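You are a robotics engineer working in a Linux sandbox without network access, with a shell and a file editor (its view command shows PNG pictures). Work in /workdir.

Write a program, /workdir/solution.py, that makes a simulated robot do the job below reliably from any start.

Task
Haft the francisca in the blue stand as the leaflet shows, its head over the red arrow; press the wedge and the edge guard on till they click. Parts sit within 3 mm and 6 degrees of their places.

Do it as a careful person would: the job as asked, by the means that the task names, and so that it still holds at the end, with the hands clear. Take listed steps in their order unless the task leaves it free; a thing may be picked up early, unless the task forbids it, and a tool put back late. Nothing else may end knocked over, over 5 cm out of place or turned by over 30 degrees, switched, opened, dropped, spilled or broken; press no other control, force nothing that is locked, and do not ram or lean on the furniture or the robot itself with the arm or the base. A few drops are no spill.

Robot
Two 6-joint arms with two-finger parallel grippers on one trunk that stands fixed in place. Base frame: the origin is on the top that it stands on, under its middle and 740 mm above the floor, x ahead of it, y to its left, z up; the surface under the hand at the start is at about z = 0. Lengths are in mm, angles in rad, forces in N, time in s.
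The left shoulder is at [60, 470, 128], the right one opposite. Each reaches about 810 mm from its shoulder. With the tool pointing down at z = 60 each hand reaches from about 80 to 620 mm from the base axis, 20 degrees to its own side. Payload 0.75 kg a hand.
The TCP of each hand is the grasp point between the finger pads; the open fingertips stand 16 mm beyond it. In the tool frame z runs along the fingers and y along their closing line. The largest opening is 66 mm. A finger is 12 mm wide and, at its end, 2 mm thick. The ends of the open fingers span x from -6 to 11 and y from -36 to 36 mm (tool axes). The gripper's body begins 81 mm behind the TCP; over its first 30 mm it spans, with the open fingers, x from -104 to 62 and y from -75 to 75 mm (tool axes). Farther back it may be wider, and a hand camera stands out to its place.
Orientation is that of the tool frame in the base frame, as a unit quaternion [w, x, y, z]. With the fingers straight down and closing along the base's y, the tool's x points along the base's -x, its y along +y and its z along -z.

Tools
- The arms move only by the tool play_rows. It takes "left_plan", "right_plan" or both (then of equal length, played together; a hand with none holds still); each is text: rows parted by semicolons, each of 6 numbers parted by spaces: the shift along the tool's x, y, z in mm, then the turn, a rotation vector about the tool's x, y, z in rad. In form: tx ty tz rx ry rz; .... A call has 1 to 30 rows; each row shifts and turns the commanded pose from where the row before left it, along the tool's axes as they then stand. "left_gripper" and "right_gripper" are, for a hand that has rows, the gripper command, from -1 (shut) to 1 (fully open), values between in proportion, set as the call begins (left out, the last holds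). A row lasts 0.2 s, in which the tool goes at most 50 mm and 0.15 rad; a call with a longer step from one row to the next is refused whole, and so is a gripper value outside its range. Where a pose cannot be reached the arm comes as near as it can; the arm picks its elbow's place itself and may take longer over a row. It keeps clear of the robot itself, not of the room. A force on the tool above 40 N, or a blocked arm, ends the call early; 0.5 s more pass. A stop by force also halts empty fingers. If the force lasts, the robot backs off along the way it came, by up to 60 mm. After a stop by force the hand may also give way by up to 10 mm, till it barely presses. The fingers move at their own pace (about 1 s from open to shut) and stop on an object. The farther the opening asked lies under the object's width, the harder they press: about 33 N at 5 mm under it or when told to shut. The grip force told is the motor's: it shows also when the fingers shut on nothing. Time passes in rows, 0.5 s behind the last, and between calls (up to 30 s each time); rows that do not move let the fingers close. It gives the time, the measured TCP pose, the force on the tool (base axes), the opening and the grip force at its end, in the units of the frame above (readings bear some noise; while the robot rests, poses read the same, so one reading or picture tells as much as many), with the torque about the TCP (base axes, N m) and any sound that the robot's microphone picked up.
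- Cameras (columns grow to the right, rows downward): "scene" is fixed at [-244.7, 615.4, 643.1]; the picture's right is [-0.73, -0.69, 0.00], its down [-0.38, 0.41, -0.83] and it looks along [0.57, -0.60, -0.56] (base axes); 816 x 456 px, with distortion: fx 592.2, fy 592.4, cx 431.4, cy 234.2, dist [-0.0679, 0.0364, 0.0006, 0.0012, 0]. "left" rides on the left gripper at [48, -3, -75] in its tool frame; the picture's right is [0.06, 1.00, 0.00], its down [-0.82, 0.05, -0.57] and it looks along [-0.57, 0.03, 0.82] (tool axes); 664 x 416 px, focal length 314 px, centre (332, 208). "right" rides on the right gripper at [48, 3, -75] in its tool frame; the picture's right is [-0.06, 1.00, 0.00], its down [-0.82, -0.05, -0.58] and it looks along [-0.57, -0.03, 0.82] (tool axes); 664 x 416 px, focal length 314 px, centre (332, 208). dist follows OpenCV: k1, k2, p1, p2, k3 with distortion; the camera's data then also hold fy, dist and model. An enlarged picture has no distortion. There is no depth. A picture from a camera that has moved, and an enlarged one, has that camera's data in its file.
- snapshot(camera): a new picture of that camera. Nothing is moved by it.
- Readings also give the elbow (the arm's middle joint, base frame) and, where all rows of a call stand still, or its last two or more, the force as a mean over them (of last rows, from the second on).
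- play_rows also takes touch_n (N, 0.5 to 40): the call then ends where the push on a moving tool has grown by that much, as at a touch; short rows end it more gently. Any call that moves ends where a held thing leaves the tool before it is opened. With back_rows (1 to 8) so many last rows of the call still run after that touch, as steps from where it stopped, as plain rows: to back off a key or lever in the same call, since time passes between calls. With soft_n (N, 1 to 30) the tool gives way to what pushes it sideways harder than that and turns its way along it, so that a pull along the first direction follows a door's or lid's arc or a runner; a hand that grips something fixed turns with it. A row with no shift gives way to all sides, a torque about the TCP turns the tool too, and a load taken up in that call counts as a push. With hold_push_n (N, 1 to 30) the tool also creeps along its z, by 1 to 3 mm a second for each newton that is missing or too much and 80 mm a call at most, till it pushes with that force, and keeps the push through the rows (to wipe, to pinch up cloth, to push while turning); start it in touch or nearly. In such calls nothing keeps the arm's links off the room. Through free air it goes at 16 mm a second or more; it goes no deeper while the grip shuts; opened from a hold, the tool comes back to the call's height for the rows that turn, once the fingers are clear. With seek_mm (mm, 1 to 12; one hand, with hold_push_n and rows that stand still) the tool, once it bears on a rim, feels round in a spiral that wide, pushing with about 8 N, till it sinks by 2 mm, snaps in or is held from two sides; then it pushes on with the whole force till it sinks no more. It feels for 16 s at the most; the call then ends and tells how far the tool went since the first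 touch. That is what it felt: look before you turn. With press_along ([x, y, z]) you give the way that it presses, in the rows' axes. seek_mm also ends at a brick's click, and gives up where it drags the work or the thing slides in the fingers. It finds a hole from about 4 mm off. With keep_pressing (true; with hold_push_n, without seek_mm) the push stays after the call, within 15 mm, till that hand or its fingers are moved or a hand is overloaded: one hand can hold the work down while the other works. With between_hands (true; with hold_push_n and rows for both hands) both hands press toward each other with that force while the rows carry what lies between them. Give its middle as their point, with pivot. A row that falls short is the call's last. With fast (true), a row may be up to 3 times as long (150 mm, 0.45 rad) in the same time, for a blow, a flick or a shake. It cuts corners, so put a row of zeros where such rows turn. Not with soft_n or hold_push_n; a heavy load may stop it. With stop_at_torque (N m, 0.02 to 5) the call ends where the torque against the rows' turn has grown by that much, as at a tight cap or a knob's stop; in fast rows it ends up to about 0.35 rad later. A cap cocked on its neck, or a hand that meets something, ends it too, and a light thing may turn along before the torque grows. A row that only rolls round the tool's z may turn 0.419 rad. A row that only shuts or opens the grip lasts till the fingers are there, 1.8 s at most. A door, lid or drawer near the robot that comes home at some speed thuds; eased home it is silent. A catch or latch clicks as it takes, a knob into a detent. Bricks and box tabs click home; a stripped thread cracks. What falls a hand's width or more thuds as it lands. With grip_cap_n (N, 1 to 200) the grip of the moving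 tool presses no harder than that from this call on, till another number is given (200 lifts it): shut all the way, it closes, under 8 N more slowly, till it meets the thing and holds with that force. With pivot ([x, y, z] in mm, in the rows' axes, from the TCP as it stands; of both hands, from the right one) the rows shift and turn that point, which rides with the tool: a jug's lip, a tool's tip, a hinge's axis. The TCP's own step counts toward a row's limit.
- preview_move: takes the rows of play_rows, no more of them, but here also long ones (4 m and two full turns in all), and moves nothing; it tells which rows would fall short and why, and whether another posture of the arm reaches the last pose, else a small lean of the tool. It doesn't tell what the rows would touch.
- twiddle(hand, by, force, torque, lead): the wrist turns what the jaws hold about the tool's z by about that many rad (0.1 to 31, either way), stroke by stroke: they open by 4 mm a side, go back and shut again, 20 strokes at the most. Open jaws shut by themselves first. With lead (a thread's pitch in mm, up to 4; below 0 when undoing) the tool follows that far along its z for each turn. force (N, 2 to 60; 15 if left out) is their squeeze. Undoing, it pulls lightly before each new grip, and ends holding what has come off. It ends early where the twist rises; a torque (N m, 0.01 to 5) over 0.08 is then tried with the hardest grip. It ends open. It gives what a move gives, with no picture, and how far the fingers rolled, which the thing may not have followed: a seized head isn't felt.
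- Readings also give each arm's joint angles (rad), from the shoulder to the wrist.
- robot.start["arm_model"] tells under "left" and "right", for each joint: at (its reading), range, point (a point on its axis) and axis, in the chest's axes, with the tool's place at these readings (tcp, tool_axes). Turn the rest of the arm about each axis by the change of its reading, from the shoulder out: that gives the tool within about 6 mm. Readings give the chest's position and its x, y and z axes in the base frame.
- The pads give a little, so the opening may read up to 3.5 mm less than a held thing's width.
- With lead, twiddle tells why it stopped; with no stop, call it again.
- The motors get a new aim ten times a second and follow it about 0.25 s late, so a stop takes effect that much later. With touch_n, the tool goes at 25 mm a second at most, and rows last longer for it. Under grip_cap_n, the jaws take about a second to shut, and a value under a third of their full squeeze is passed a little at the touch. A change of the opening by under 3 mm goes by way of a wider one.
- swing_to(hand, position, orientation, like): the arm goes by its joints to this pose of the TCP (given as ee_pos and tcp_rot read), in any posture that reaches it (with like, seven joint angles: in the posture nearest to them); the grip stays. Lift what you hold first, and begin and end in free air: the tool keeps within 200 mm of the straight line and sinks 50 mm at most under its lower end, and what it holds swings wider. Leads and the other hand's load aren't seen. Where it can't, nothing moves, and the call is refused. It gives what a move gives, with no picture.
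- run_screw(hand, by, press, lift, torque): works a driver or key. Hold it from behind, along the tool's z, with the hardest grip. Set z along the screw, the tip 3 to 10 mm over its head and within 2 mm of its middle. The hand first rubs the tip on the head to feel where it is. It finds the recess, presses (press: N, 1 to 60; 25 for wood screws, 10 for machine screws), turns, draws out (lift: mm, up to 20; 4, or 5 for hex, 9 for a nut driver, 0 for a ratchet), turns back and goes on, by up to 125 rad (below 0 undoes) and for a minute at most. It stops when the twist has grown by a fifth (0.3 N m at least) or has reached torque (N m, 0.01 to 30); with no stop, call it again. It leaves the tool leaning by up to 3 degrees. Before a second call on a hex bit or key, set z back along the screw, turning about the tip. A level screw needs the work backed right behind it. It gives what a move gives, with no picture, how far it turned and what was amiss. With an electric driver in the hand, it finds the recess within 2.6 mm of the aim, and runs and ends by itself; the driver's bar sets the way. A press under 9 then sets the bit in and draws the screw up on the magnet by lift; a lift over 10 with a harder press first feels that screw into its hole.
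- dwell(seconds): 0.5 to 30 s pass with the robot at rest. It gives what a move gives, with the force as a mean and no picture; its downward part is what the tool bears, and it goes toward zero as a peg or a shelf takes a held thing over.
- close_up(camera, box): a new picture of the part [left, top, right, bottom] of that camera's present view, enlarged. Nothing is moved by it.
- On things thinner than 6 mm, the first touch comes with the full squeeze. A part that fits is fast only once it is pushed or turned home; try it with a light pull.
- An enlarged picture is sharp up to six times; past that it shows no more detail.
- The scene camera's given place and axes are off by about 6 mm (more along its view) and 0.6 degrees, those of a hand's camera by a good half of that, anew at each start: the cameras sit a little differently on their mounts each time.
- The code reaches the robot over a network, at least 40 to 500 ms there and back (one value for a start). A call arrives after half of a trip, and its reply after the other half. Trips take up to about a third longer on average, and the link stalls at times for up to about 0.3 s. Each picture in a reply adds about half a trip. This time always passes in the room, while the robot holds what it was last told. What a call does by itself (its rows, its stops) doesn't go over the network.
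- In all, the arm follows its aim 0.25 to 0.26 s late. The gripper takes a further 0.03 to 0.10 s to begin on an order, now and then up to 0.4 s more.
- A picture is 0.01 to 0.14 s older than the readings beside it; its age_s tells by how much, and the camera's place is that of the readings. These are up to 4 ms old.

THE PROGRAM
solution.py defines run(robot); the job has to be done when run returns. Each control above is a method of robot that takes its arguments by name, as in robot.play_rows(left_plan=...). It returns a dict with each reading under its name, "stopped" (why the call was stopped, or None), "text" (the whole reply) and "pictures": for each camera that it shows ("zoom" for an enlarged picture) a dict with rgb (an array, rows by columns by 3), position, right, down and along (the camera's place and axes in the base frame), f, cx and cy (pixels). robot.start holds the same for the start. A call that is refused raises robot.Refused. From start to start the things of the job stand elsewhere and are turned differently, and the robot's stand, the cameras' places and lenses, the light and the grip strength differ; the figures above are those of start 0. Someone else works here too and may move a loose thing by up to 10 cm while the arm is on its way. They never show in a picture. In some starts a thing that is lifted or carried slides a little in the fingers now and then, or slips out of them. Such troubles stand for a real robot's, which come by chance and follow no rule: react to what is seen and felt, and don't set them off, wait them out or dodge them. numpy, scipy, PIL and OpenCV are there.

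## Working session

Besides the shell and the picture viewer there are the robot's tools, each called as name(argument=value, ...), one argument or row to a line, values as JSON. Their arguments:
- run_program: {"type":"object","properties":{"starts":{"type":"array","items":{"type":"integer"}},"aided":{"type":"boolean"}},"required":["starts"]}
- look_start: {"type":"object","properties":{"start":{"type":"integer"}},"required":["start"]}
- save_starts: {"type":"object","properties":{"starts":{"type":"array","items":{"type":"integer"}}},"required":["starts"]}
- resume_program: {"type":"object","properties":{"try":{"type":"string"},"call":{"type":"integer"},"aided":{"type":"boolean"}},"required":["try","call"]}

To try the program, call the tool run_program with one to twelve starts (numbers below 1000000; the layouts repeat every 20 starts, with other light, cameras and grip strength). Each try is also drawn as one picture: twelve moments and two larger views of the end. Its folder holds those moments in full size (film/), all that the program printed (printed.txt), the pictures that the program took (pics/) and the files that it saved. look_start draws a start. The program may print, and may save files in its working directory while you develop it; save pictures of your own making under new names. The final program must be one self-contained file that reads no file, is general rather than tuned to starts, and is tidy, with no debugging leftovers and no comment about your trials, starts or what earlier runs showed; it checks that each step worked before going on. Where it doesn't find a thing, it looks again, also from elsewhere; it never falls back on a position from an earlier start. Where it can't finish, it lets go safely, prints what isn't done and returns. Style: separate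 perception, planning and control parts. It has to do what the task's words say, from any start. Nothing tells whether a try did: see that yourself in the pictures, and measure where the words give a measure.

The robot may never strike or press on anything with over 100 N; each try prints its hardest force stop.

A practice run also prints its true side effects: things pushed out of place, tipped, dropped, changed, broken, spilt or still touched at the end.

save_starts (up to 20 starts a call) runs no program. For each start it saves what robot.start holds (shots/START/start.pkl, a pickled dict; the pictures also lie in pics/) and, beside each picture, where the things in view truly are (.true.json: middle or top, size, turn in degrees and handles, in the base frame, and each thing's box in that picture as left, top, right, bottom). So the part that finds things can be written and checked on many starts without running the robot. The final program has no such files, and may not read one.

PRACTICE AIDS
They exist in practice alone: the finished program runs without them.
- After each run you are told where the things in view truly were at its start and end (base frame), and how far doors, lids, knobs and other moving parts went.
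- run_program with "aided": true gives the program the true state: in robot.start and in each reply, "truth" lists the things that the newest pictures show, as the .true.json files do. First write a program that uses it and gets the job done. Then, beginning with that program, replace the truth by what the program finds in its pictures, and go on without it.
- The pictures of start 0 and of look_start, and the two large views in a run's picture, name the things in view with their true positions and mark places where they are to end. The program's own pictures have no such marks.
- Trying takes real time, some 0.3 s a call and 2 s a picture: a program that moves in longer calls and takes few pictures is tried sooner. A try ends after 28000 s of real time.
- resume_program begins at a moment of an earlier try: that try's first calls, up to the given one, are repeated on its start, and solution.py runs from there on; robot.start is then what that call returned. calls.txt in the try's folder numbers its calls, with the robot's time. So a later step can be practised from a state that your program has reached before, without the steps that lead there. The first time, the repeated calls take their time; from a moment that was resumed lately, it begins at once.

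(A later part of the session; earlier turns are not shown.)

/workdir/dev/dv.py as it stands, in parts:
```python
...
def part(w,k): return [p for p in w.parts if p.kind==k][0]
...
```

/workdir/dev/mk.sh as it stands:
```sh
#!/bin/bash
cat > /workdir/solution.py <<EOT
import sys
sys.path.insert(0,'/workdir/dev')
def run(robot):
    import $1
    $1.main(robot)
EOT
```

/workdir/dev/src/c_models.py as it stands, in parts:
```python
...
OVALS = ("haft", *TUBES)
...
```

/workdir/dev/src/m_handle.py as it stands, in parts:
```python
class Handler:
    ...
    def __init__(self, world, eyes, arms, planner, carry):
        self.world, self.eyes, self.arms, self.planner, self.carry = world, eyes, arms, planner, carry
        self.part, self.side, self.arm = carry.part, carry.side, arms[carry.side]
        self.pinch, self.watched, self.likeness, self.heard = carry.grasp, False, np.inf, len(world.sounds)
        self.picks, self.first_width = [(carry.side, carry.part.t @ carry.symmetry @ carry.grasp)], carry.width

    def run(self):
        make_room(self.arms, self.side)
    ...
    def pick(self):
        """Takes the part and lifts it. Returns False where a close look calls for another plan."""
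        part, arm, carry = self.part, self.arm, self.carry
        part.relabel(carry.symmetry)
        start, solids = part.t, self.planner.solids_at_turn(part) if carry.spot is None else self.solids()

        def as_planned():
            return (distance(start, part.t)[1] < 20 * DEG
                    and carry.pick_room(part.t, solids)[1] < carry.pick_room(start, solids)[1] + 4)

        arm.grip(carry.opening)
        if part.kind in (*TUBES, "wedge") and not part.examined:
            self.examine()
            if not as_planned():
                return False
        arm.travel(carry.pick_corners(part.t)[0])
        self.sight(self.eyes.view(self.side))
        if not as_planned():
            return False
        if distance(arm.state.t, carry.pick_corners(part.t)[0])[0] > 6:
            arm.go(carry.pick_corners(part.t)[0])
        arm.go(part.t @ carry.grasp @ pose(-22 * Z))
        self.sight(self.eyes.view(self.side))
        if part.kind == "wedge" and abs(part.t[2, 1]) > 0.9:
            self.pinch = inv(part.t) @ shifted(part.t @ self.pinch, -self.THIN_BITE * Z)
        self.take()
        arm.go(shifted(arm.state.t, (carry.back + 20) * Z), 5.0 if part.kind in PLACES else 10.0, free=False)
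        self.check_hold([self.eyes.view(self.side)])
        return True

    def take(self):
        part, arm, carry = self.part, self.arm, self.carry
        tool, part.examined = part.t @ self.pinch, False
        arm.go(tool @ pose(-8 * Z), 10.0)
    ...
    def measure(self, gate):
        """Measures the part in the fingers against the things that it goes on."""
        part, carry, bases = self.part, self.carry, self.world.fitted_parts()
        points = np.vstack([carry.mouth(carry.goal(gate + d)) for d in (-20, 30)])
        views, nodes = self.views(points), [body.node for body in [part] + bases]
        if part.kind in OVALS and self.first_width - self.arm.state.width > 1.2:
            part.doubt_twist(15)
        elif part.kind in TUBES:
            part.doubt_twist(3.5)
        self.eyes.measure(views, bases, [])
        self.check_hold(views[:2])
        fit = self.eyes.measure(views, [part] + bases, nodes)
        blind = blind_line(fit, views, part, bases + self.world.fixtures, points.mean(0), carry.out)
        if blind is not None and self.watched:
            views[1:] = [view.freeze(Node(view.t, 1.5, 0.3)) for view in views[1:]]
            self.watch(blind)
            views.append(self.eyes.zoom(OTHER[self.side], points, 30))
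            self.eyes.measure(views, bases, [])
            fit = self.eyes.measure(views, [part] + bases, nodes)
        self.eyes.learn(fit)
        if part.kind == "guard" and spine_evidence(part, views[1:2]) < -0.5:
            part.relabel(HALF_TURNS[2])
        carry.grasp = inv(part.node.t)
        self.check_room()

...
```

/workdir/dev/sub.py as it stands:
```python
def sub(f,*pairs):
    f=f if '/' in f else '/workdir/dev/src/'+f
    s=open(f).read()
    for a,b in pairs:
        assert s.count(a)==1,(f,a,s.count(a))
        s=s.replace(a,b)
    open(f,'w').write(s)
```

```bash
cd /workdir/dev; python - <<'E'
from sub import sub
sub('m_handle.py',('''[(carry.side, carry.part.t @ carry.symmetry @ carry.grasp)], carry.width
''','''[(carry.side, carry.part.t @ carry.symmetry @ carry.grasp)], carry.width
        self.twist_unsure = self.part.kind == "haft" and bool(self.part.failed_picks)
'''),('''        if part.kind in OVALS and self.first_width - self.arm.state.width > 1.2:
''','''        if part.kind in OVALS and (self.twist_unsure or self.first_width - self.arm.state.width > 1.2):
'''),('''                return True
        return False

    def enter(self):''','''                return True
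        self.twist_unsure = True
        return False

    def enter(self):'''))
E
./mk.sh full; python -c "import lib"
```

```text
(no output)
```

run_program(
  starts=[122,109,111,112,115,118,119,127],
  aided=true,
)

```text
start 122: the program ran to its end; ended at 662 s after 362 calls; force stops 0; side effects: none; picture: runs/043_start122/film.png
truly, at the start (base frame, mm): short hickory haft middle [195.0, 54.0, 25.0], turned 0.0 degrees; brass grip ring middle [213.0, 253.0, 7.0], turned 121.0 degrees; leather grip middle [319.0, 168.0, 19.0], turned -33.0 degrees; brass grip ring middle [254.0, 89.0, 12.0], turned -11.0 degrees; copper collar middle [267.0, 36.0, 22.0], turned 34.0 degrees; blunt francisca head middle [350.0, -224.0, 73.0], turned 91.0 degrees; walnut wedge middle [265.0, -175.0, 32.0], turned -90.0 degrees; red leather edge guard middle [147.0, -265.0, 14.0], turned 86.0 degrees; leaflet middle [517.0, 294.0, 133.0], turned -93.0 degrees
truly, at the end (base frame, mm): short hickory haft middle [315.0, 78.0, 112.0], turned 90.0 degrees; brass grip ring middle [315.0, 80.0, 31.0], turned 91.0 degrees; leather grip middle [315.0, 79.0, 83.0], turned -89.0 degrees; brass grip ring middle [315.0, 77.0, 135.0], turned 90.0 degrees; copper collar middle [315.0, 76.0, 205.0], turned -89.0 degrees; blunt francisca head middle [315.0, 26.0, 257.0], turned 89.0 degrees; walnut wedge middle [315.0, 75.0, 265.0], turned -90.0 degrees; red leather edge guard middle [315.0, -41.0, 254.0], turned -72.0 degrees; leaflet middle [517.0, 294.0, 133.0], turned -93.0 degrees
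The francisca is hafted.
calls 362 real 959 cpu 141

start 109: the program ran to its end; ended at 730 s after 385 calls; force stops 0; side effects: none; picture: runs/043_start109/film.png
truly, at the start (base frame, mm): short hickory haft middle [145.0, 4.0, 25.0], turned 0.0 degrees; brass grip ring middle [368.0, 162.0, 7.0], turned 30.0 degrees; leather grip middle [37.0, 220.0, 45.0], turned -42.0 degrees; brass grip ring middle [263.0, -36.0, 15.0], turned 12.0 degrees; copper collar middle [205.0, 140.0, 14.0], turned 179.0 degrees; blunt francisca head middle [300.0, -274.0, 73.0], turned 91.0 degrees; walnut wedge middle [215.0, -225.0, 32.0], turned -90.0 degrees; red leather edge guard middle [156.0, -341.0, 21.0], turned -127.0 degrees; leaflet middle [514.0, 290.0, 133.0], turned -90.0 degrees
truly, at the end (base frame, mm): short hickory haft middle [265.0, 28.0, 112.0], turned 90.0 degrees; brass grip ring middle [265.0, 27.0, 135.0], turned 90.0 degrees; leather grip middle [265.0, 28.0, 83.0], turned 89.0 degrees; brass grip ring middle [265.0, 30.0, 31.0], turned -91.0 degrees; copper collar middle [265.0, 26.0, 205.0], turned 89.0 degrees; blunt francisca head middle [265.0, -24.0, 257.0], turned 91.0 degrees; walnut wedge middle [265.0, 25.0, 265.0], turned -90.0 degrees; red leather edge guard middle [265.0, -91.0, 254.0], turned 85.0 degrees; leaflet middle [514.0, 290.0, 133.0], turned -90.0 degrees
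Trouble: the right arm was stopped: out of reach
The francisca is hafted.
calls 385 real 1083 cpu 153

start 111: the program ran to its end; ended at 784 s after 396 calls; force stops 0; side effects: none; picture: runs/043_start111/film.png
truly, at the start (base frame, mm): short hickory haft middle [195.0, 54.0, 25.0], turned 0.0 degrees; brass grip ring middle [382.0, 276.0, 17.0], turned 21.0 degrees; leather grip middle [229.0, 102.0, 36.0], turned 83.0 degrees; brass grip ring middle [481.0, 66.0, 7.0], turned 80.0 degrees; copper collar middle [399.0, -66.0, 14.0], turned 162.0 degrees; blunt francisca head middle [350.0, -224.0, 73.0], turned 91.0 degrees; walnut wedge middle [265.0, -175.0, 32.0], turned -90.0 degrees; red leather edge guard middle [89.0, 1.0, 14.0], turned -106.0 degrees; leaflet middle [564.0, 340.0, 133.0], turned -90.0 degrees
truly, at the end (base frame, mm): short hickory haft middle [315.0, 78.0, 112.0], turned 90.0 degrees; brass grip ring middle [315.0, 79.0, 31.0], turned 91.0 degrees; leather grip middle [315.0, 78.0, 83.0], turned 90.0 degrees; brass grip ring middle [315.0, 78.0, 135.0], turned 92.0 degrees; copper collar middle [315.0, 76.0, 205.0], turned -87.0 degrees; blunt francisca head middle [314.0, 26.0, 257.0], turned 86.0 degrees; walnut wedge middle [315.0, 75.0, 265.0], turned -90.0 degrees; red leather edge guard middle [314.0, -41.0, 254.0], turned 90.0 degrees; leaflet middle [564.0, 340.0, 133.0], turned -90.0 degrees
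Trouble: the collar is not where it was thought to be
The francisca is hafted.
calls 396 real 1072 cpu 146

start 112: the program ran to its end; ended at 1785 s after 582 calls; force stops 1, the hardest at 57 N; side effects: none; picture: runs/043_start112/film.png
truly, at the start (base frame, mm): short hickory haft middle [145.0, 4.0, 25.0], turned 0.0 degrees; brass grip ring middle [334.0, 117.0, 7.0], turned -2.0 degrees; leather grip middle [381.0, 242.0, 37.0], turned 81.0 degrees; brass grip ring middle [55.0, 97.0, 7.0], turned -20.0 degrees; copper collar middle [158.0, 209.0, 14.0], turned 59.0 degrees; blunt francisca head middle [300.0, -274.0, 73.0], turned 91.0 degrees; walnut wedge middle [214.0, -225.0, 32.0], turned -90.0 degrees; red leather edge guard middle [377.0, -67.0, 14.0], turned -100.0 degrees; leaflet middle [496.0, 347.0, 133.0], turned -89.0 degrees
truly, at the end (base frame, mm): short hickory haft middle [265.0, 28.0, 112.0], turned 90.0 degrees; brass grip ring middle [265.0, 27.0, 135.0], turned -93.0 degrees; leather grip middle [265.0, 28.0, 83.0], turned -90.0 degrees; brass grip ring middle [265.0, 29.0, 31.0], turned -90.0 degrees; copper collar middle [265.0, 26.0, 205.0], turned -89.0 degrees; blunt francisca head middle [265.0, -24.0, 257.0], turned 88.0 degrees; walnut wedge middle [265.0, 25.0, 265.0], turned -92.0 degrees; red leather edge guard middle [377.0, -67.0, 14.0], turned -100.0 degrees; leaflet middle [496.0, 347.0, 133.0], turned -89.0 degrees
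Trouble: the head is not where it was thought to be
Trouble: cannot find the head
Trouble: cannot find the head
Trouble: the right arm was stopped: stopped in row 3 (right hand): the force on the tool passed its limit at 57 N (the readings are from after the stop); the commanded pose is now the measured one
Trouble: the head cannot be made out in the fingers
Trouble: the head is not where it was thought to be
Traceback (most recent call last):
  File "/workdir/dev/full.py", line 92, in main
    lib.run(r)
    ~~~~~~~^^^
  File "/workdir/dev/src/n_job.py", line 83, in run
    job.assemble()
    ~~~~~~~~~~~~^^
  File "/workdir/dev/src/n_job.py", line 70, in assemble
    self.attempt(self.advance)
    ~~~~~~~~~~~~^^^^^^^^^^^^^^
  File "/workdir/dev/full.py", line 63, in att
    return att0(j,f)
  File "/workdir/dev/src/n_job.py", line 28, in attempt
    action()
    ~~~~~~^^
  File "/workdir/dev/full.py", line 60, in f
    try: action()
         ~~~~~~^^
  File "/workdir/dev/full.py", line 9, in g
    ctx=before(self,*a,**k) if before else None
        ~~~~~~^^^^^^^^^^^^^
  File "/workdir/dev/full.py", line 55, in adv
    if time.time()-T0>LIMIT: raise KeyboardInterrupt
                             ^^^^^^^^^^^^^^^^^^^^^^^
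KeyboardInterrupt
calls 582 real 2751 cpu 1058

start 115: the program ran to its end; ended at 764 s after 415 calls; force stops 0; side effects: none; picture: runs/043_start115/film.png
truly, at the start (base frame, mm): short hickory haft middle [145.0, 54.0, 25.0], turned 0.0 degrees; brass grip ring middle [12.0, 293.0, 7.0], turned 109.0 degrees; leather grip middle [307.0, 72.0, 53.0], turned 50.0 degrees; brass grip ring middle [316.0, 174.0, 7.0], turned 97.0 degrees; copper collar middle [204.0, 95.0, 19.0], turned -142.0 degrees; blunt francisca head middle [300.0, -224.0, 73.0], turned 91.0 degrees; walnut wedge middle [215.0, -175.0, 32.0], turned -90.0 degrees; red leather edge guard middle [420.0, -78.0, 14.0], turned -65.0 degrees; leaflet middle [481.0, 216.0, 133.0], turned -86.0 degrees
truly, at the end (base frame, mm): short hickory haft middle [265.0, 78.0, 112.0], turned 90.0 degrees; brass grip ring middle [265.0, 77.0, 135.0], turned -90.0 degrees; leather grip middle [265.0, 78.0, 83.0], turned 89.0 degrees; brass grip ring middle [265.0, 79.0, 31.0], turned 90.0 degrees; copper collar middle [265.0, 76.0, 205.0], turned 90.0 degrees; blunt francisca head middle [265.0, 26.0, 257.0], turned 92.0 degrees; walnut wedge middle [265.0, 75.0, 265.0], turned -91.0 degrees; red leather edge guard middle [265.0, -41.0, 254.0], turned -86.0 degrees; leaflet middle [481.0, 216.0, 133.0], turned -86.0 degrees
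The francisca is hafted.
calls 415 real 1118 cpu 166

start 118: the program ran to its end; ended at 934 s after 423 calls; force stops 0; side effects: none; picture: runs/043_start118/film.png
truly, at the start (base frame, mm): short hickory haft middle [195.0, 4.0, 25.0], turned 0.0 degrees; brass grip ring middle [332.0, 358.0, 17.0], turned -122.0 degrees; leather grip middle [339.0, 140.0, 24.0], turned 13.0 degrees; brass grip ring middle [84.0, 237.0, 7.0], turned -70.0 degrees; copper collar middle [374.0, 176.0, 24.0], turned -147.0 degrees; blunt francisca head middle [350.0, -274.0, 73.0], turned 91.0 degrees; walnut wedge middle [264.0, -225.0, 32.0], turned -90.0 degrees; red leather edge guard middle [338.0, -455.0, 14.0], turned 177.0 degrees; leaflet middle [554.0, 250.0, 133.0], turned -90.0 degrees
truly, at the end (base frame, mm): short hickory haft middle [315.0, 28.0, 112.0], turned 90.0 degrees; brass grip ring middle [315.0, 27.0, 135.0], turned -92.0 degrees; leather grip middle [315.0, 28.0, 83.0], turned -86.0 degrees; copper collar middle [315.0, 26.0, 205.0], turned -93.0 degrees; blunt francisca head middle [315.0, -24.0, 257.0], turned 88.0 degrees; walnut wedge middle [315.0, 25.0, 265.0], turned -91.0 degrees; red leather edge guard middle [314.0, -91.0, 254.0], turned -94.0 degrees; leaflet middle [554.0, 250.0, 133.0], turned -90.0 degrees
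The francisca is hafted.
calls 423 real 1233 cpu 185

start 119: the program ran to its end; ended at 1786 s after 433 calls; force stops 0; side effects: none; picture: runs/043_start119/film.png
truly, at the start (base frame, mm): short hickory haft middle [245.0, 54.0, 25.0], turned 0.0 degrees; brass grip ring middle [529.0, -10.0, 7.0], turned 50.0 degrees; leather grip middle [322.0, 231.0, 55.0], turned -155.0 degrees; brass grip ring middle [139.0, 289.0, 7.0], turned -80.0 degrees; copper collar middle [187.0, 113.0, 14.0], turned 95.0 degrees; blunt francisca head middle [400.0, -224.0, 73.0], turned 91.0 degrees; walnut wedge middle [315.0, -175.0, 32.0], turned -90.0 degrees; red leather edge guard middle [246.0, -295.0, 8.0], turned 113.0 degrees; leaflet middle [546.0, 380.0, 133.0], turned -92.0 degrees
truly, at the end (base frame, mm): short hickory haft middle [365.0, 80.0, 112.0], turned 89.0 degrees; blunt francisca head middle [399.0, -224.0, 73.0], turned 95.0 degrees; walnut wedge middle [315.0, -175.0, 32.0], turned -90.0 degrees; red leather edge guard middle [246.0, -295.0, 8.0], turned 113.0 degrees
Trouble: the right arm was stopped: stopped in row 20 (right hand): the held thing left the tool; the commanded pose is now the measured one
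Trouble: cannot find the head
Trouble: cannot find the head
Traceback (most recent call last):
  File "/workdir/dev/full.py", line 92, in main
    lib.run(r)
    ~~~~~~~^^^
  File "/workdir/dev/src/n_job.py", line 83, in run
    job.assemble()
    ~~~~~~~~~~~~^^
  File "/workdir/dev/src/n_job.py", line 70, in assemble
    self.attempt(self.advance)
    ~~~~~~~~~~~~^^^^^^^^^^^^^^
  File "/workdir/dev/full.py", line 63, in att
    return att0(j,f)
  File "/workdir/dev/src/n_job.py", line 28, in attempt
    action()
    ~~~~~~^^
  File "/workdir/dev/full.py", line 60, in f
    try: action()
         ~~~~~~^^
  File "/workdir/dev/full.py", line 9, in g
    ctx=before(self,*a,**k) if before else None
        ~~~~~~^^^^^^^^^^^^^
  File "/workdir/dev/full.py", line 55, in adv
    if time.time()-T0>LIMIT: raise KeyboardInterrupt
                             ^^^^^^^^^^^^^^^^^^^^^^^
KeyboardInterrupt
calls 433 real 3233 cpu 1714

start 127: the program ran to its end; ended at 791 s after 394 calls; force stops 0; side effects: none; picture: runs/043_start127/film.png
truly, at the start (base frame, mm): short hickory haft middle [95.0, -46.0, 25.0], turned 0.0 degrees; brass grip ring middle [88.0, 324.0, 7.0], turned -33.0 degrees; leather grip middle [63.0, 252.0, 45.0], turned -164.0 degrees; brass grip ring middle [213.0, 202.0, 17.0], turned 115.0 degrees; copper collar middle [238.0, -89.0, 22.0], turned 146.0 degrees; blunt francisca head middle [250.0, -324.0, 73.0], turned 91.0 degrees; walnut wedge middle [164.0, -275.0, 32.0], turned -90.0 degrees; red leather edge guard middle [204.0, -207.0, 14.0], turned 6.0 degrees; leaflet middle [410.0, 190.0, 133.0], turned -97.0 degrees
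truly, at the end (base frame, mm): short hickory haft middle [215.0, -22.0, 112.0], turned -90.0 degrees; brass grip ring middle [215.0, -20.0, 31.0], turned 90.0 degrees; leather grip middle [215.0, -22.0, 83.0], turned -90.0 degrees; brass grip ring middle [215.0, -22.0, 135.0], turned 90.0 degrees; copper collar middle [214.0, -24.0, 205.0], turned 91.0 degrees; blunt francisca head middle [214.0, -74.0, 257.0], turned 88.0 degrees; walnut wedge middle [215.0, -25.0, 265.0], turned 90.0 degrees; red leather edge guard middle [214.0, -141.0, 254.0], turned 99.0 degrees; leaflet middle [410.0, 190.0, 133.0], turned -97.0 degrees
Trouble: the right arm was stopped: out of reach
The francisca is hafted.
calls 394 real 1082 cpu 160
```

```bash
cd /workdir/dev; for r in 112 119; do echo == $r; awk '/CARRY head/{c++} c>=1' ../runs/043_start$r/dev.txt | grep -v "blind\|locate\|travel" | cut -c1-150 | awk '!s[$0]++' | head -60; done
```

```text
== 112
CARRY head right cost 0.7 spot None w 12 open 34 back 50 grasp [48.   0.  28.5] call 270 t None
   fit 38 head [0.12] E[0.3 8.3 2.5] y-3 t3/91 L 0.06 arm 6.7/0.6
  !! TROUBLE the head is not where it was thought to be call 277
STATE 8 call 277
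  identify 4 [ 305. -288.   51.] 2 False
  identify 4 [ 311. -256.   36.] 2 False
  identify 4 [ 306. -232.   51.] 3 False
  identify 4 [ 303. -275.   61.] 3 False
  identify 4 [ 311. -256.   36.] 3 False
  identify 4 [ 299. -231.   61.] 4 False
  identify 4 [ 303. -275.   61.] 4 False
  identify 4 [ 303. -247.   61.] 4 False
  identify 4 [ 302. -231.   56.] 4 False
  identify 4 [500. 147.  41.] 4 False
  identify 4 [516. 157.  26.] 4 False
  identify 4 [484. 157.  31.] 4 False
  identify 4 [483. 149.  36.] 4 False
  identify 4 [519. 162.  21.] 4 False
  identify 4 [530. 159.  26.] 4 False
  identify 4 [492. 156.  21.] 4 False
  identify 4 [ 293. -253.   61.] 4 False
  identify 4 [ 306. -270.   61.] 4 False
  identify 4 [ 304. -250.   61.] 4 False
  identify 4 [281. -73.  11.] 4 False
  identify 4 [ 304. -212.   56.] 4 False
  identify 4 [ 311. -256.   36.] 4 False
  identify 4 [ 301. -269.   61.] 4 False
  identify 4 [469. 166.  11.] 4 False
  identify 4 [533. 169.  21.] 4 False
  identify 4 [498. 160.  11.] 4 False
  !! TROUBLE cannot find the head call 349
STATE 9 call 349
  identify 4 [ 305. -292.   46.] 2 False
  identify 4 [ 311. -255.   36.] 2 False
  identify 4 [ 306. -233.   51.] 3 False
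  identify 4 [ 303. -273.   61.] 3 False
  identify 4 [ 311. -255.   36.] 3 False
  identify 4 [ 299. -233.   61.] 4 False
  identify 4 [ 303. -273.   61.] 4 False
  identify 4 [ 303. -246.   61.] 4 False
  identify 4 [546. 188.  26.] 3 False
  identify 4 [524. 170.  11.] 4 False
  !! TROUBLE cannot find the head call 417
STATE 10 call 417
  identify 4 [ 309. -232.   46.] 2 False
  identify 4 [ 311. -253.   36.] 2 False
  identify 4 [ 301. -267.   61.] 2 False
  identify 4 [ 298. -231.   61.] 3 False
  identify 4 [ 306. -266.   56.] 3 False
  identify 4 [ 303. -251.   61.] 4 False
  identify 4 [ 298. -231.   61.] 4 False
  identify 4 [ 306. -266.   56.] 4 False
  identify 4 [ 305. -269.   61.] 4 False
 found 
    guard [378.4 -63.9  13.4] E[ 1.4  3.1 -0.5] y1 t0/0 stand [264.8  32.1   0. ] call 444
CARRY head right cost 1.3 spot None w 12 open 34 back 50 grasp [56.1  0.  27.9] call 444 t None
   fit 39 head [0.41] E[ 3.3  2.  -1.7] y-0 t0/91 L 0.37 arm 3.6/1.2
   fit 40 head [0.59] E[ 3.6  5.4 -0. ] y0 t1/91 L 0.62 arm 0.2/0.1
   fit 41 head [0.65] E[ 3.5  4.6 -1.4] y0 t1/91 L 0.78 arm 2.5/0.3
  !! TROUBLE the right arm was stopped: stopped in row 3 (right hand): the force on the tool passed its limit at 57 N (the readings are from after the
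== 119
CARRY head right cost 1.3 spot None w 12 open 34 back 50 grasp [56.1  0.  27.9] call 252 t None
   fit 38 head [0.55] E[-0.3  0.4  0.6] y-1 t1/91 L 0.68 arm 1.5/0.2
   fit 39 head [0.7] E[-0.2  1.4 -0.9] y-1 t2/91 L 0.88 arm 0.4/0.1
  take [ 0.1  1.2 -6.9  0.1  0.2 -0. ] width 14.3
  !! TROUBLE the right arm was stopped: stopped in row 20 (right hand): the held thing left the tool; the commanded pose is now the measured one call 
  !! TROUBLE the head has slipped out of the fingers call 268
STATE 7 call 270
  identify 4 [425. 120.  11.] 2 False
  identify 4 [520. 125.  46.] 2 False
  identify 4 [ 399. -187.   56.] 2 False
  identify 4 [425. 120.  11.] 3 False
  identify 4 [ 400. -190.   41.] 2 False
  identify 4 [ 401. -224.   61.] 2 False
  identify 4 [ 409. -220.   56.] 3 False
  identify 4 [ 399. -175.   61.] 3 False
  identify 4 [ 400. -194.   46.] 3 False
  identify 4 [ 389. -179.   61.] 4 False
  identify 4 [ 406. -220.   61.] 4 False
  identify 4 [ 399. -203.   56.] 4 False
  identify 4 [ 404. -209.   61.] 4 False
  identify 4 [388.  -5.  21.] 4 False
  identify 4 [ 399. -174.   61.] 4 False
  identify 4 [530. 160.  31.] 2 False
  identify 4 [392.  -3.  16.] 4 False
  identify 4 [ 381. -207.   61.] 4 False
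  identify 4 [369. -14.  41.] 4 False
  identify 4 [536. 175.  26.] 3 False
  identify 4 [ 401. -194.   56.] 4 False
  identify 4 [401.   1.   6.] 4 False
  identify 4 [425. 120.  11.] 4 False
  identify 4 [555. 193.  16.] 4 False
  identify 4 [586. 215.   6.] 4 False
  identify 4 [548. 189.  16.] 4 False
  identify 4 [ 402. -185.   46.] 4 False
  identify 4 [506. 184.  16.] 4 False
  !! TROUBLE cannot find the head call 343
STATE 8 call 343
  identify 4 [534. 123.  41.] 2 False
  identify 4 [417. 116.   6.] 2 False
  identify 4 [418. -20.  16.] 3 False
  identify 4 [417. 116.   6.] 3 False
  identify 4 [417. 116.   6.] 4 False
  identify 4 [418. -20.  16.] 4 False
  identify 4 [ 401. -206.   61.] 4 False
  identify 4 [ 403. -167.   46.] 4 False
  identify 4 [ 402. -185.   26.] 4 False
  identify 4 [ 401. -224.   61.] 4 False
  identify 4 [ 457. -581.   36.] 2 False
  identify 4 [ 500. -559.   46.] 2 False
  identify 4 [ 501. -544.    6.] 2 False
  identify 4 [ 409. -241.   61.] 4 False
  identify 4 [ 412. -602.    6.] 3 False
  identify 4 [ 456. -590.    6.] 3 False
  identify 4 [ 501. -544.    6.] 3 False
  identify 4 [ 402. -171.   51.] 4 False
  identify 4 [ 402. -191.   36.] 4 False
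  identify 4 [ 397. -193.   31.] 4 False
  identify 4 [ 400. -195.   61.] 4 False
  identify 4 [ 397. -190.   26.] 4 False
  identify 4 [ 412. -602.    6.] 4 False
```

```bash
cd /workdir/dev; cat src/d_fit.py src/d_paint.py
```

```text
# ======================================================================================
# Perception: fitting the models to the edges in pictures
# ======================================================================================

class Node:
    """A pose in a chain of poses, with a Gaussian prior."""

    def __init__(self, t, mm=1.0, deg=1.0):
        self.t = t.copy()
        self.expect(t, mm, deg)

    def expect(self, t, mm, deg, pivot=None):
        """Sets the prior, with its spreads along and about the axes of the node before it, at a pivot."""
        axes = np.kron(np.eye(2), t[:3, :3])
        if pivot is not None:
            axes[:3, 3:] = cross(t[:3, :3].T, pivot - t[:3, 3]).T
        self.prior = t.copy()
        self.info = axes.T @ np.diag(1 / np.r_[np.ones(3) * mm, np.ones(3) * deg * DEG] ** 2) @ axes


def chain_pose(chain):
    t = np.eye(4)
    for node in chain:
        t = t @ node.t
    return t


class Body:
    """A mesh at the end of a chain of nodes."""

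    def __init__(self, mesh, *chain):
        self.mesh, self.chain = mesh, list(chain)

    @property
    def t(self):
        return chain_pose(self.chain)


class View:
    """A picture without distortion, its camera's chain of nodes, and what blocks the sight."""

    def __init__(self, picture, chain, blockers=()):
        rgb = picture["rgb"]
        self.f, self.centre = float(picture["f"]), np.array([picture["cx"], picture["cy"]], float) - 0.5
        if "dist" in picture:
            k = np.array([[self.f, 0, self.centre[0]], [0, picture["fy"], self.centre[1]], [0, 0, 1]])
            new = k.copy()
            new[1, 1] = self.f
            rgb = cv2.undistort(rgb, k, np.array(picture["dist"], float), None, new)
        self.rgb, self.size = rgb, np.array(rgb.shape[1::-1])
        self.smooth = cv2.GaussianBlur(rgb.astype(np.float32), (0, 0), 0.8)
        self.chain, self.blockers, self.table = list(chain), list(blockers), None

    @property
    def t(self):
        return chain_pose(self.chain)

    def paints(self):
        return paint_chances(self.smooth, self.table).astype(np.float16)

    def sample(self, layer, points):
        """A layer's values where these points show, 0 outside the picture."""
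        pixels, depth = self.project(points)
        at = np.rint(np.clip(pixels, 0, self.size - 1)).astype(int)
        return layer[..., at[..., 1], at[..., 0]] * (self.inside(pixels) & (depth > 20))

    def freeze(self, node):
        """Keeps the view usable after the robot has moved on, with its camera at this node."""
        self.chain, self.blockers = [node], [Body(body.mesh, Node(body.t)) for body in self.blockers]
        return self

    def pixels(self, local):
        return local[..., :2] / np.maximum(local[..., 2:], 1.0) * self.f + self.centre

    def project(self, points):
        local = apply(inv(self.t), points)
        return self.pixels(local), local[..., 2]

    def rays(self, pixels):
        local = (np.asarray(pixels, float) - self.centre) / self.f
        return np.concatenate([local, np.ones_like(local[..., :1])], -1) @ self.t[:3, :3].T

    def on_level(self, pixels, z):
        d, origin = self.rays(pixels), self.t[:3, 3]
        return origin + d * ((z - origin[2]) / np.minimum(d[..., 2], -1e-3))[..., None]

    def inside(self, pixels, border=0):
        return ((pixels >= border) & (pixels <= self.size - 1 - border)).all(-1)

    def may_show(self, body):
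        pixel, depth = self.project(apply(body.t, body.mesh.middle))
        if depth < body.mesh.radius * 1.2:
            return depth > -body.mesh.radius
        return bool(self.inside(pixel, -1.5 * self.f * body.mesh.radius / (depth - body.mesh.radius)))

    def facing(self, body):
        """A body's points in the camera's axes, and which of its triangles face the camera."""
        rel = inv(self.t) @ body.t
        return apply(rel, body.mesh.v), body.mesh.normal @ inv(rel)[:3, 3] > body.mesh.offset

    def triangles(self, bodies):
        found = [np.zeros((0, 3, 3))]
        for body in bodies:
            if self.may_show(body):
                local, front = self.facing(body)
                found.append(local[body.mesh.f[front]])
        return np.vstack(found)

    def shows(self, points, bodies=(), border=4):
        local = apply(inv(self.t), points)
        seen = (local[:, 2] > 20) & self.inside(self.pixels(local), border)
        seen[seen] = ~hidden(local[seen], self.triangles([*bodies, *self.blockers]))
        return seen


def hidden(points, triangles, slack=1.0):
    """Which points (camera axes) lie more than slack behind one of the triangles."""
    if not len(points) or not len(triangles):
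        return np.zeros(len(points), bool)
    flat = points[:, :2] / points[:, 2:]
    depth = triangles[:, :, 2]
    corner = triangles[:, :, :2] / np.maximum(depth, 1.0)[:, :, None]
    near = (depth.max(1) > 0) & (depth.min(1) < points[:, 2].max())
    near &= (depth.min(1) < 1) | ((corner.max(1) > flat.min(0)) & (corner.min(1) < flat.max(0))).all(1)
    a, b, c = (triangles[near, i] for i in range(3))
    sides = [cross(b, a), cross(c, b), cross(a, c)]
    rays = (points / np.linalg.norm(points, axis=1, keepdims=True)).astype(np.float32)
    within = rays @ sides[0].T.astype(np.float32) >= 0
    for side in sides[1:]:
        within &= rays @ side.T.astype(np.float32) >= 0
    i, k = np.nonzero(within)
    normal = sum(sides)[k]
    reach = (normal * a[k]).sum(1) / np.maximum((normal * rays[i]).sum(1), 1e-9)
    out = np.zeros(len(points), bool)
    out[i[reach < np.linalg.norm(points[i], axis=1) - slack]] = True
    return out


def edge_points(view, body, triangles, count):
    """Points on a body's visible edges (camera axes), their normals in the picture, their edges, their spacing."""
    mesh = body.mesh
    local, front = view.facing(body)
    fronts = front[mesh.sides].sum(1)
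    edges = np.nonzero(((fronts == 1) | (fronts == 2) & mesh.sharp) & (local[mesh.edges, 2] > 10).all(1))[0]
    a, b = local[mesh.edges[edges, 0]], local[mesh.edges[edges, 1]]
    pa, pb = view.pixels(a), view.pixels(b)
    keep = ((np.maximum(pa, pb) > 0) & (np.minimum(pa, pb) < view.size)).all(1)
    edges, a, b, along = edges[keep], a[keep], b[keep], (pb - pa)[keep]
    length = np.linalg.norm(along, axis=1) + 1e-9
    total = np.minimum(length, view.size[0]).sum()
    if total < 10:
        return np.zeros((0, 3)), np.zeros((0, 2)), edges[:0], 1.0
    spacing = max(total / count, 2.5)
    ends = np.cumsum(length)
    at = np.arange(spacing / 2, ends[-1], spacing)
    k = np.searchsorted(ends, at)
    share = ((ends[k] - at) / length[k])[:, None]
    points = a[k] * share + b[k] * (1 - share)
    normals = along[k][:, ::-1] * [1, -1] / length[k, None]
    seen = view.inside(view.pixels(points), 3)
    seen[seen] = ~hidden(points[seen], triangles)
    return points[seen], normals[seen], edges[k[seen]], spacing


def edge_peaks(view, pixels, normals, reach, keep=4):
    """Offsets along the normals, and strengths (0 to 1), of the picture's edges near these pixels."""
    stride = max(1.0, reach / 30)
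    offsets = np.arange(-np.ceil(reach / stride) - 2, np.ceil(reach / stride) + 3) * stride
    line = pixels[:, None] + normals[:, None] * offsets[None, :, None]
    profile = 0
    for side in (-2.0, 0.0, 2.0):
        at = (line + normals[:, None, ::-1] * [side, -side]).astype(np.float32)
        profile = profile + cv2.remap(view.smooth, at, None, cv2.INTER_LINEAR, borderMode=cv2.BORDER_REPLICATE) / 3
    slope = np.linalg.norm(profile[:, 2:] - profile[:, :-2], axis=2) / 2
    slope *= 80 / (30 + profile[:, 1:-1].mean(2))
    before, mid, after = slope[:, :-2], slope[:, 1:-1], slope[:, 2:]
    power = np.where((mid >= before) & (mid > after), mid ** 2 / (mid ** 2 + 9.0), 0)
    fine = offsets[2:-2] + stride * np.clip((after - before) / (2 * (2 * mid - before - after) + 1e-6), -0.5, 0.5)
    best = np.argsort(-power, axis=1)[:, :keep]
    return np.take_along_axis(fine, best, 1), np.take_along_axis(power, best, 1)


class Match:
    """The edges of one body in one view, with how they move with the free nodes and as the body swells."""

    def __init__(self, view, body, triangles, free, reach_mm, count):
        self.view, self.body = view, body
        self.points, self.normals, edges, spacing = edge_points(view, body, triangles, count)
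        self.count = len(self.points)
        if not self.count:
            return
        p, n = self.points, self.normals
        self.scale = view.f / np.median(p[:, 2])
        self.lengths = spacing * p[:, 2] / view.f
        self.reach = float(np.clip(reach_mm * self.scale, 3, 90))
        self.offsets, self.power = edge_peaks(view, view.pixels(p), n, self.reach)
        self.noise = 0.5 + 0.06 * self.scale
        self.weight = min(1.0, spacing / 25) / (0.35 ** 2 + (0.12 * self.scale) ** 2)
        camera = view.t
        pull = np.c_[n, -(n * p[:, :2]).sum(1) / p[:, 2]] * (view.f / p[:, 2:]) @ camera[:3, :3].T
        world = apply(camera, p)
        self.swell, self.swelling = 0.0, (pull @ body.t[:3, :3] * body.mesh.outward[edges]).sum(1) * body.mesh.slack
        self.jac = np.zeros((self.count, 6 * len(free)))
        for sign, chain in ((1, body.chain), (-1, view.chain)):
            frame = np.eye(4)
            for node in chain:
                frame = frame @ node.t
                if node in free:
                    k, g = 6 * free.index(node), pull @ frame[:3, :3]
                    self.jac[:, k:k + 6] += sign * np.c_[g, cross(apply(inv(frame), world), g)]

    def equations(self, change, width):
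        """The normal equations for the nodes' change, at a tolerance from 1 (wide) to 0 (tight)."""
        sigma = self.noise * (max(self.reach / 2, self.noise) / self.noise) ** width
        moved = self.jac @ change
        miss = (self.offsets - (moved + self.swell * self.swelling)[:, None]) / sigma
        like = self.power * np.exp(-0.5 * miss ** 2)
        total = like.sum(1)
        self.support = like.max(1)
        want = (like * self.offsets).sum(1) / (total + 1e-9)
        weight = self.weight * total / (total + 0.25) * (self.noise / sigma) ** 0.7
        share = weight * self.swelling / (weight @ self.swelling ** 2 + 1)
        self.swell = share @ (want - moved)
        weighted = self.jac.T * weight - np.outer(self.jac.T @ (weight * self.swelling), share)
        return weighted @ self.jac, weighted @ want


class Fit:
    """Moves the free nodes so that the bodies' edges fall on the edges in the views."""

    def __init__(self, views, bodies, free, reaches=(6, 3, 1.2), others=(), count=260):
        self.free = free = list(free)
        for reach in reaches:
            self.matches = []
            for view in views:
                triangles = view.triangles(dict.fromkeys([*bodies, *others, *view.blockers]))
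                found = [Match(view, b, triangles, free, reach, count) for b in bodies if view.may_show(b)]
                self.matches += [m for m in found if m.count]
            prior = np.zeros((6 * len(free),) * 2)
            for k, node in enumerate(free):
                prior[6 * k:6 * k + 6, 6 * k:6 * k + 6] = node.info
            home = np.concatenate([gap(node.t, node.prior) for node in free] + [[]])
            change = np.zeros(len(home))
            for width in (1, 0.85, 0.7, 0.55, 0.4, 0.25, 0.1, 0, 0):
                self.info, pull = prior, prior @ home
                for m in self.matches:
                    info, want = m.equations(change, width)
                    self.info, pull = self.info + info, pull + want
                change = np.linalg.solve(self.info, pull)
            for k, node in enumerate(free):
                node.t = step(node.t, change[6 * k:6 * k + 6])

    def support(self, body=None, view=None):
        """The share of the expected edges that the pictures bear out."""
        parts = [m.support for m in self.matches if body in (None, m.body) and view in (None, m.view)]
        return float(np.concatenate(parts).mean()) if parts else 0.0

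    def seen(self, body=None, view=None):
        return sum(m.count for m in self.matches if body in (None, m.body) and view in (None, m.view))

    def found(self, view, bodies, point, radius):
        """The length of these bodies' edges near a point that a view bears out."""
        return sum((m.support * m.lengths)[np.linalg.norm(apply(view.t, m.points) - point, axis=1) < radius].sum()
                   for m in self.matches if m.view is view and m.body in bodies)

    def covariance(self, node):
        k = 6 * self.free.index(node)
        return np.linalg.inv(self.info)[k:k + 6, k:k + 6]


def direction_bins(normals, roll=0.0):
    return np.rint((np.arctan2(normals[:, 1], normals[:, 0]) + roll) * 8 / np.pi).astype(int) % 8


def edge_maps(view, shrink):
    """How strong the picture's edges are in each of eight directions, at a reduced size."""
    small = cv2.resize(view.smooth, None, fx=1 / shrink, fy=1 / shrink, interpolation=cv2.INTER_AREA)
    gx, gy = (cv2.Sobel(small, cv2.CV_32F, *d) / 8 for d in ((1, 0), (0, 1)))
    gain = (80 / (30 + small.mean(2))) ** 2
    xx, xy, yy = ((a * b).sum(2) * gain for a, b in ((gx, gx), (gx, gy), (gy, gy)))
    maps = []
    for a in np.arange(8) * np.pi / 8:
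        across = np.cos(a) ** 2 * xx + np.sin(2 * a) * xy + np.sin(a) ** 2 * yy
        strength = np.maximum(across - 3 * (xx + yy - across), 0)
        strength = cv2.dilate((strength / (strength + 12)).astype(np.float32), np.ones((2, 2)))
        maps.append(cv2.GaussianBlur(strength, (0, 0), 0.8))
    return np.array(maps)


def best_shift(view, bodies, span, rolls=(0.0,), others=(), shrink=2.0):
    """The shift (pixels) and roll of the picture that lay the bodies' edges best on its edges."""
    triangles = view.triangles(dict.fromkeys([*bodies, *others, *view.blockers]))
    found = [edge_points(view, b, triangles, 200) for b in bodies if view.may_show(b)]
    if sum(len(f[0]) for f in found) < 20:
        return np.zeros(2), 0.0, 0.0
    pixels = view.pixels(np.vstack([f[0] for f in found])) - view.centre
    normals = np.vstack([f[1] for f in found])
    n = int(np.ceil(span / shrink))
    maps = edge_maps(view, shrink)
    maps = np.pad(maps, ((0, 0), (2 * n, 2 * n), (2 * n, 2 * n)), constant_values=0.2)
    grid = np.arange(-n, n + 1)
    doubt = 0.04 * (grid[:, None] ** 2 + grid ** 2) / n ** 2
    best = (np.zeros(2), 0.0, -1.0)
    for roll in rolls:
        at = np.rint((pixels @ rot_z(roll)[:2, :2].T + view.centre + 0.5) / shrink - 0.5).astype(int) + n
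        at = np.clip(at, 0, np.array(maps.shape[:0:-1]) - 2 * n - 1)
        bins = direction_bins(normals, roll)
        score = sum(maps[k, v:v + 2 * n + 1, u:u + 2 * n + 1] for k, (u, v) in zip(bins, at)) / len(at) - doubt
        v, u = np.unravel_index(score.argmax(), score.shape)
        if score[v, u] > best[2]:
            best = (np.array([u - n, v - n]) * shrink, roll, float(score[v, u]))
    return best


# ======================================================================================
# Perception: telling the materials by their colour
# ======================================================================================

# A colour is log(red / green), log(blue / green) and log(green), each less that of the table.
# A paint covers a stretch of the first two, with a width, and a range of the third.
SHADES = [(WOOD, (-0.02, 0.04), (0.08, -0.14), 0.03, (-1.0, 1.0)),
          (WALNUT, (0.01, 0.17), (0.09, 0.04), 0.03, (-1.6, -0.15)),
          (BLUE, (-0.45, 0.53), (-0.27, 0.42), 0.035, (-1.5, 0.1)),
          (PAPER, (-0.18, 0.30), (-0.16, 0.28), 0.025, (0.1, 1.2)),
          (STEEL, (-0.24, 0.44), (-0.14, 0.30), 0.03, (-1.0, 1.0)),
          (BLACK, (-0.20, 0.38), (0.02, -0.02), 0.05, (-4.0, -1.1)),
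          (BLACK, (-0.75, 0.15), (-0.35, -0.1), 0.1, (-3.0, 0.0)),
          (BRASS, (0.08, -0.42), (0.30, -1.50), 0.08, (-1.8, 0.3)),
          (BRASS, (-0.20, -0.08), (0.06, -0.50), 0.05, (0.0, 1.2)),
          (RUST, (0.24, 0.06), (0.60, -0.80), 0.055, (-2.5, 0.4)),
          (RUST, (0.58, -0.35), (0.85, -0.65), 0.09, (-2.8, -1.0)),
          (RED, (0.58, 0.28), (1.15, 0.18), 0.08, (-2.0, 0.0)),
          (RED, (0.72, 0.05), (1.02, -0.08), 0.10, (-2.8, -0.8))]


def colours(rgb):
    red, green, blue = np.moveaxis(np.log(rgb + np.float32(4)), -1, 0)
    return np.stack([red - green, blue - green, green], -1)


def paint_chances(rgb, table):
    """For each paint and pixel, the chance that the pixel shows that paint."""
    u, v, light = np.moveaxis(colours(rgb) - np.float32(table), -1, 0)
    noise = (1.2 / (rgb[..., 1] + 4)) ** 2
    like = np.zeros((RED + 1, *u.shape), np.float32)
    for paint, (u0, v0), (u1, v1), width, (low, high) in SHADES:
        du, dv = u1 - u0, v1 - v0
        along = np.clip(((u - u0) * du + (v - v0) * dv) / (du * du + dv * dv), 0, 1)
        miss = ((u - u0 - along * du) ** 2 + (v - v0 - along * dv) ** 2) / (width ** 2 + noise)
        miss += ((light - np.clip(light, low, high)) / 0.2) ** 2
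        like[paint] = np.maximum(like[paint], (1 + miss / 6) ** -4)
    return like / (like.sum(0) + 0.002)


def evidence_weights(paint):
    """How much (-1 to 1) the sight of each paint speaks for this one."""
    weights = np.float32([-1] * BLACK + [0] + [-0.2] * 3)
    weights[paint] = 1
    weights[RUST] = {RED: 0.4, WALNUT: 0.8}.get(paint, weights[RUST])
    weights[BLUE] = {STEEL: -0.1}.get(paint, weights[BLUE])
    return weights


def paint_fill(view, part, others):
    """How well (-1 to 1) a part's paint covers what a view should show of it."""
    mesh, t = part.mesh, part.t
    sights = apply(inv(t), view.t[:3, 3]) - mesh.specks
    weights = (sights * mesh.normal[mesh.speck_faces]).sum(1) / np.linalg.norm(sights, axis=1) ** 3
    points, weights = apply(t, mesh.specks[weights > 0]), weights[weights > 0]
    weights *= view.shows(points, dict.fromkeys([part, *others]))
    return evidence_weights(part.paint) @ view.sample(view.paints, points) @ weights / max(weights.sum(), 1e-9)


def likenesses(fit, part, others):
    """How well (up to about 1.3) edges and colour together bear out a fitted part, in each view that shows it."""
    return [match.support.mean() + paint_fill(match.view, part, others) / 3
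            for match in fit.matches if match.body is part and match.count > 15]


def likeness(fit, part, others):
    return float(np.mean(likenesses(fit, part, others) or [0.0]))


def silhouette(shape, triangles):
    """A mask of these triangles, given in pixels."""
    mask = np.zeros(shape, np.uint8)
    for corners in np.rint(np.clip(triangles, -4000, 4000) * 8).astype(np.int32):
        cv2.fillConvexPoly(mask, corners, 1, cv2.LINE_8, 3)
    return mask


def covered(view, bodies, grow):
    """The pixels of a view that these bodies take up, with a border of grow mm."""
    mask = np.zeros(view.rgb.shape[:2], bool)
    for body in bodies:
        triangles = view.triangles([body])
        triangles = triangles[(triangles[:, :, 2] > 10).all(1)]
        if len(triangles):
            size = 2 * int(grow * view.f / np.median(triangles[:, :, 2])) + 3
            mask |= cv2.dilate(silhouette(mask.shape, view.pixels(triangles)), np.ones((size, size))) > 0
    return mask


class Patch:
    """What speaks for and against a paint round a point, seen square on from a view's camera."""

    SCALE = 1.25

    def __init__(self, view, point, radius, paint, explained, blockers):
        local = apply(inv(view.t), point)
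        turn, self.size = turn_onto(Z, local), 2 * int(radius * self.SCALE)
        self.from_room, self.f = inv(view.t @ pose(rot=turn)), self.SCALE * np.linalg.norm(local)
        across = (np.arange(self.size) - self.size / 2) / self.f
        rays = np.dstack([*np.meshgrid(across, across), np.ones((self.size, self.size))]) @ turn.T
        at, free = view.pixels(rays * 100).astype(np.float32), ~covered(view, explained, 1.5)
        layers = np.tensordot(evidence_weights(paint), view.paints, 1), 1 - np.float32(view.paints[BLACK])
        evidence, self.open = (cv2.remap(layer * free, at, None, cv2.INTER_LINEAR) for layer in layers)
        coarse = rays[2::4, 2::4]
        blocked = hidden(coarse.reshape(-1, 3) * np.linalg.norm(local), view.triangles([*blockers, *view.blockers]), 40)
        clear = cv2.resize(np.float32(~blocked.reshape(coarse.shape[:2])), evidence.shape)
        self.evidence, self.open = evidence * clear, self.open * clear

    def pixels(self, points):
        local = apply(self.from_room, points)
        return local[..., :2] / local[..., 2:] * self.f + self.size / 2

    def outline(self, mesh, t):
        """A mesh's silhouette and the patch's pixel at its corner."""
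        front = mesh.normal @ inv(self.from_room @ t)[:3, 3] > mesh.offset
        pixels = self.pixels(apply(t, mesh.v))
        corner = np.floor(pixels.min(0))
        shape = np.ceil(pixels.max(0) - corner).astype(int)[::-1] + 1
        return silhouette(shape, (pixels - corner)[mesh.f[front]]).astype(np.float32), corner

    def sums(self, layer, mesh, t, shifts):
        """The sums of a layer (in square mm) over the silhouettes of a mesh at a pose with each shift."""
        mask, corner = self.outline(mesh, t)
        middle = apply(t, mesh.middle)
        at = np.rint(corner + self.pixels(middle + shifts) - self.pixels(middle)).astype(int)
        low, size = at.min(0) - 1, np.ptp(at, axis=0) + mask.shape[::-1] + 2
        window = cv2.warpAffine(layer, np.c_[np.eye(2), -low].astype(float), tuple(size), flags=cv2.INTER_NEAREST)
        sums = cv2.dilate(cv2.matchTemplate(window, mask, cv2.TM_CCORR), np.ones((3, 3)))
        return sums[at[:, 1] - low[1], at[:, 0] - low[0]] / self.SCALE ** 2

    def agreement(self, mesh, t):
        """How well (-1 to 1) the paint fills a mesh's silhouette, and the share of that which is in sight."""
        whole, seen, paint = (self.sums(layer, mesh, t, np.zeros((1, 3)))[0]
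                              for layer in (np.ones_like(self.open), self.open, self.evidence))
        return paint / max(seen, 1.0), seen / max(whole, 1.0)
```

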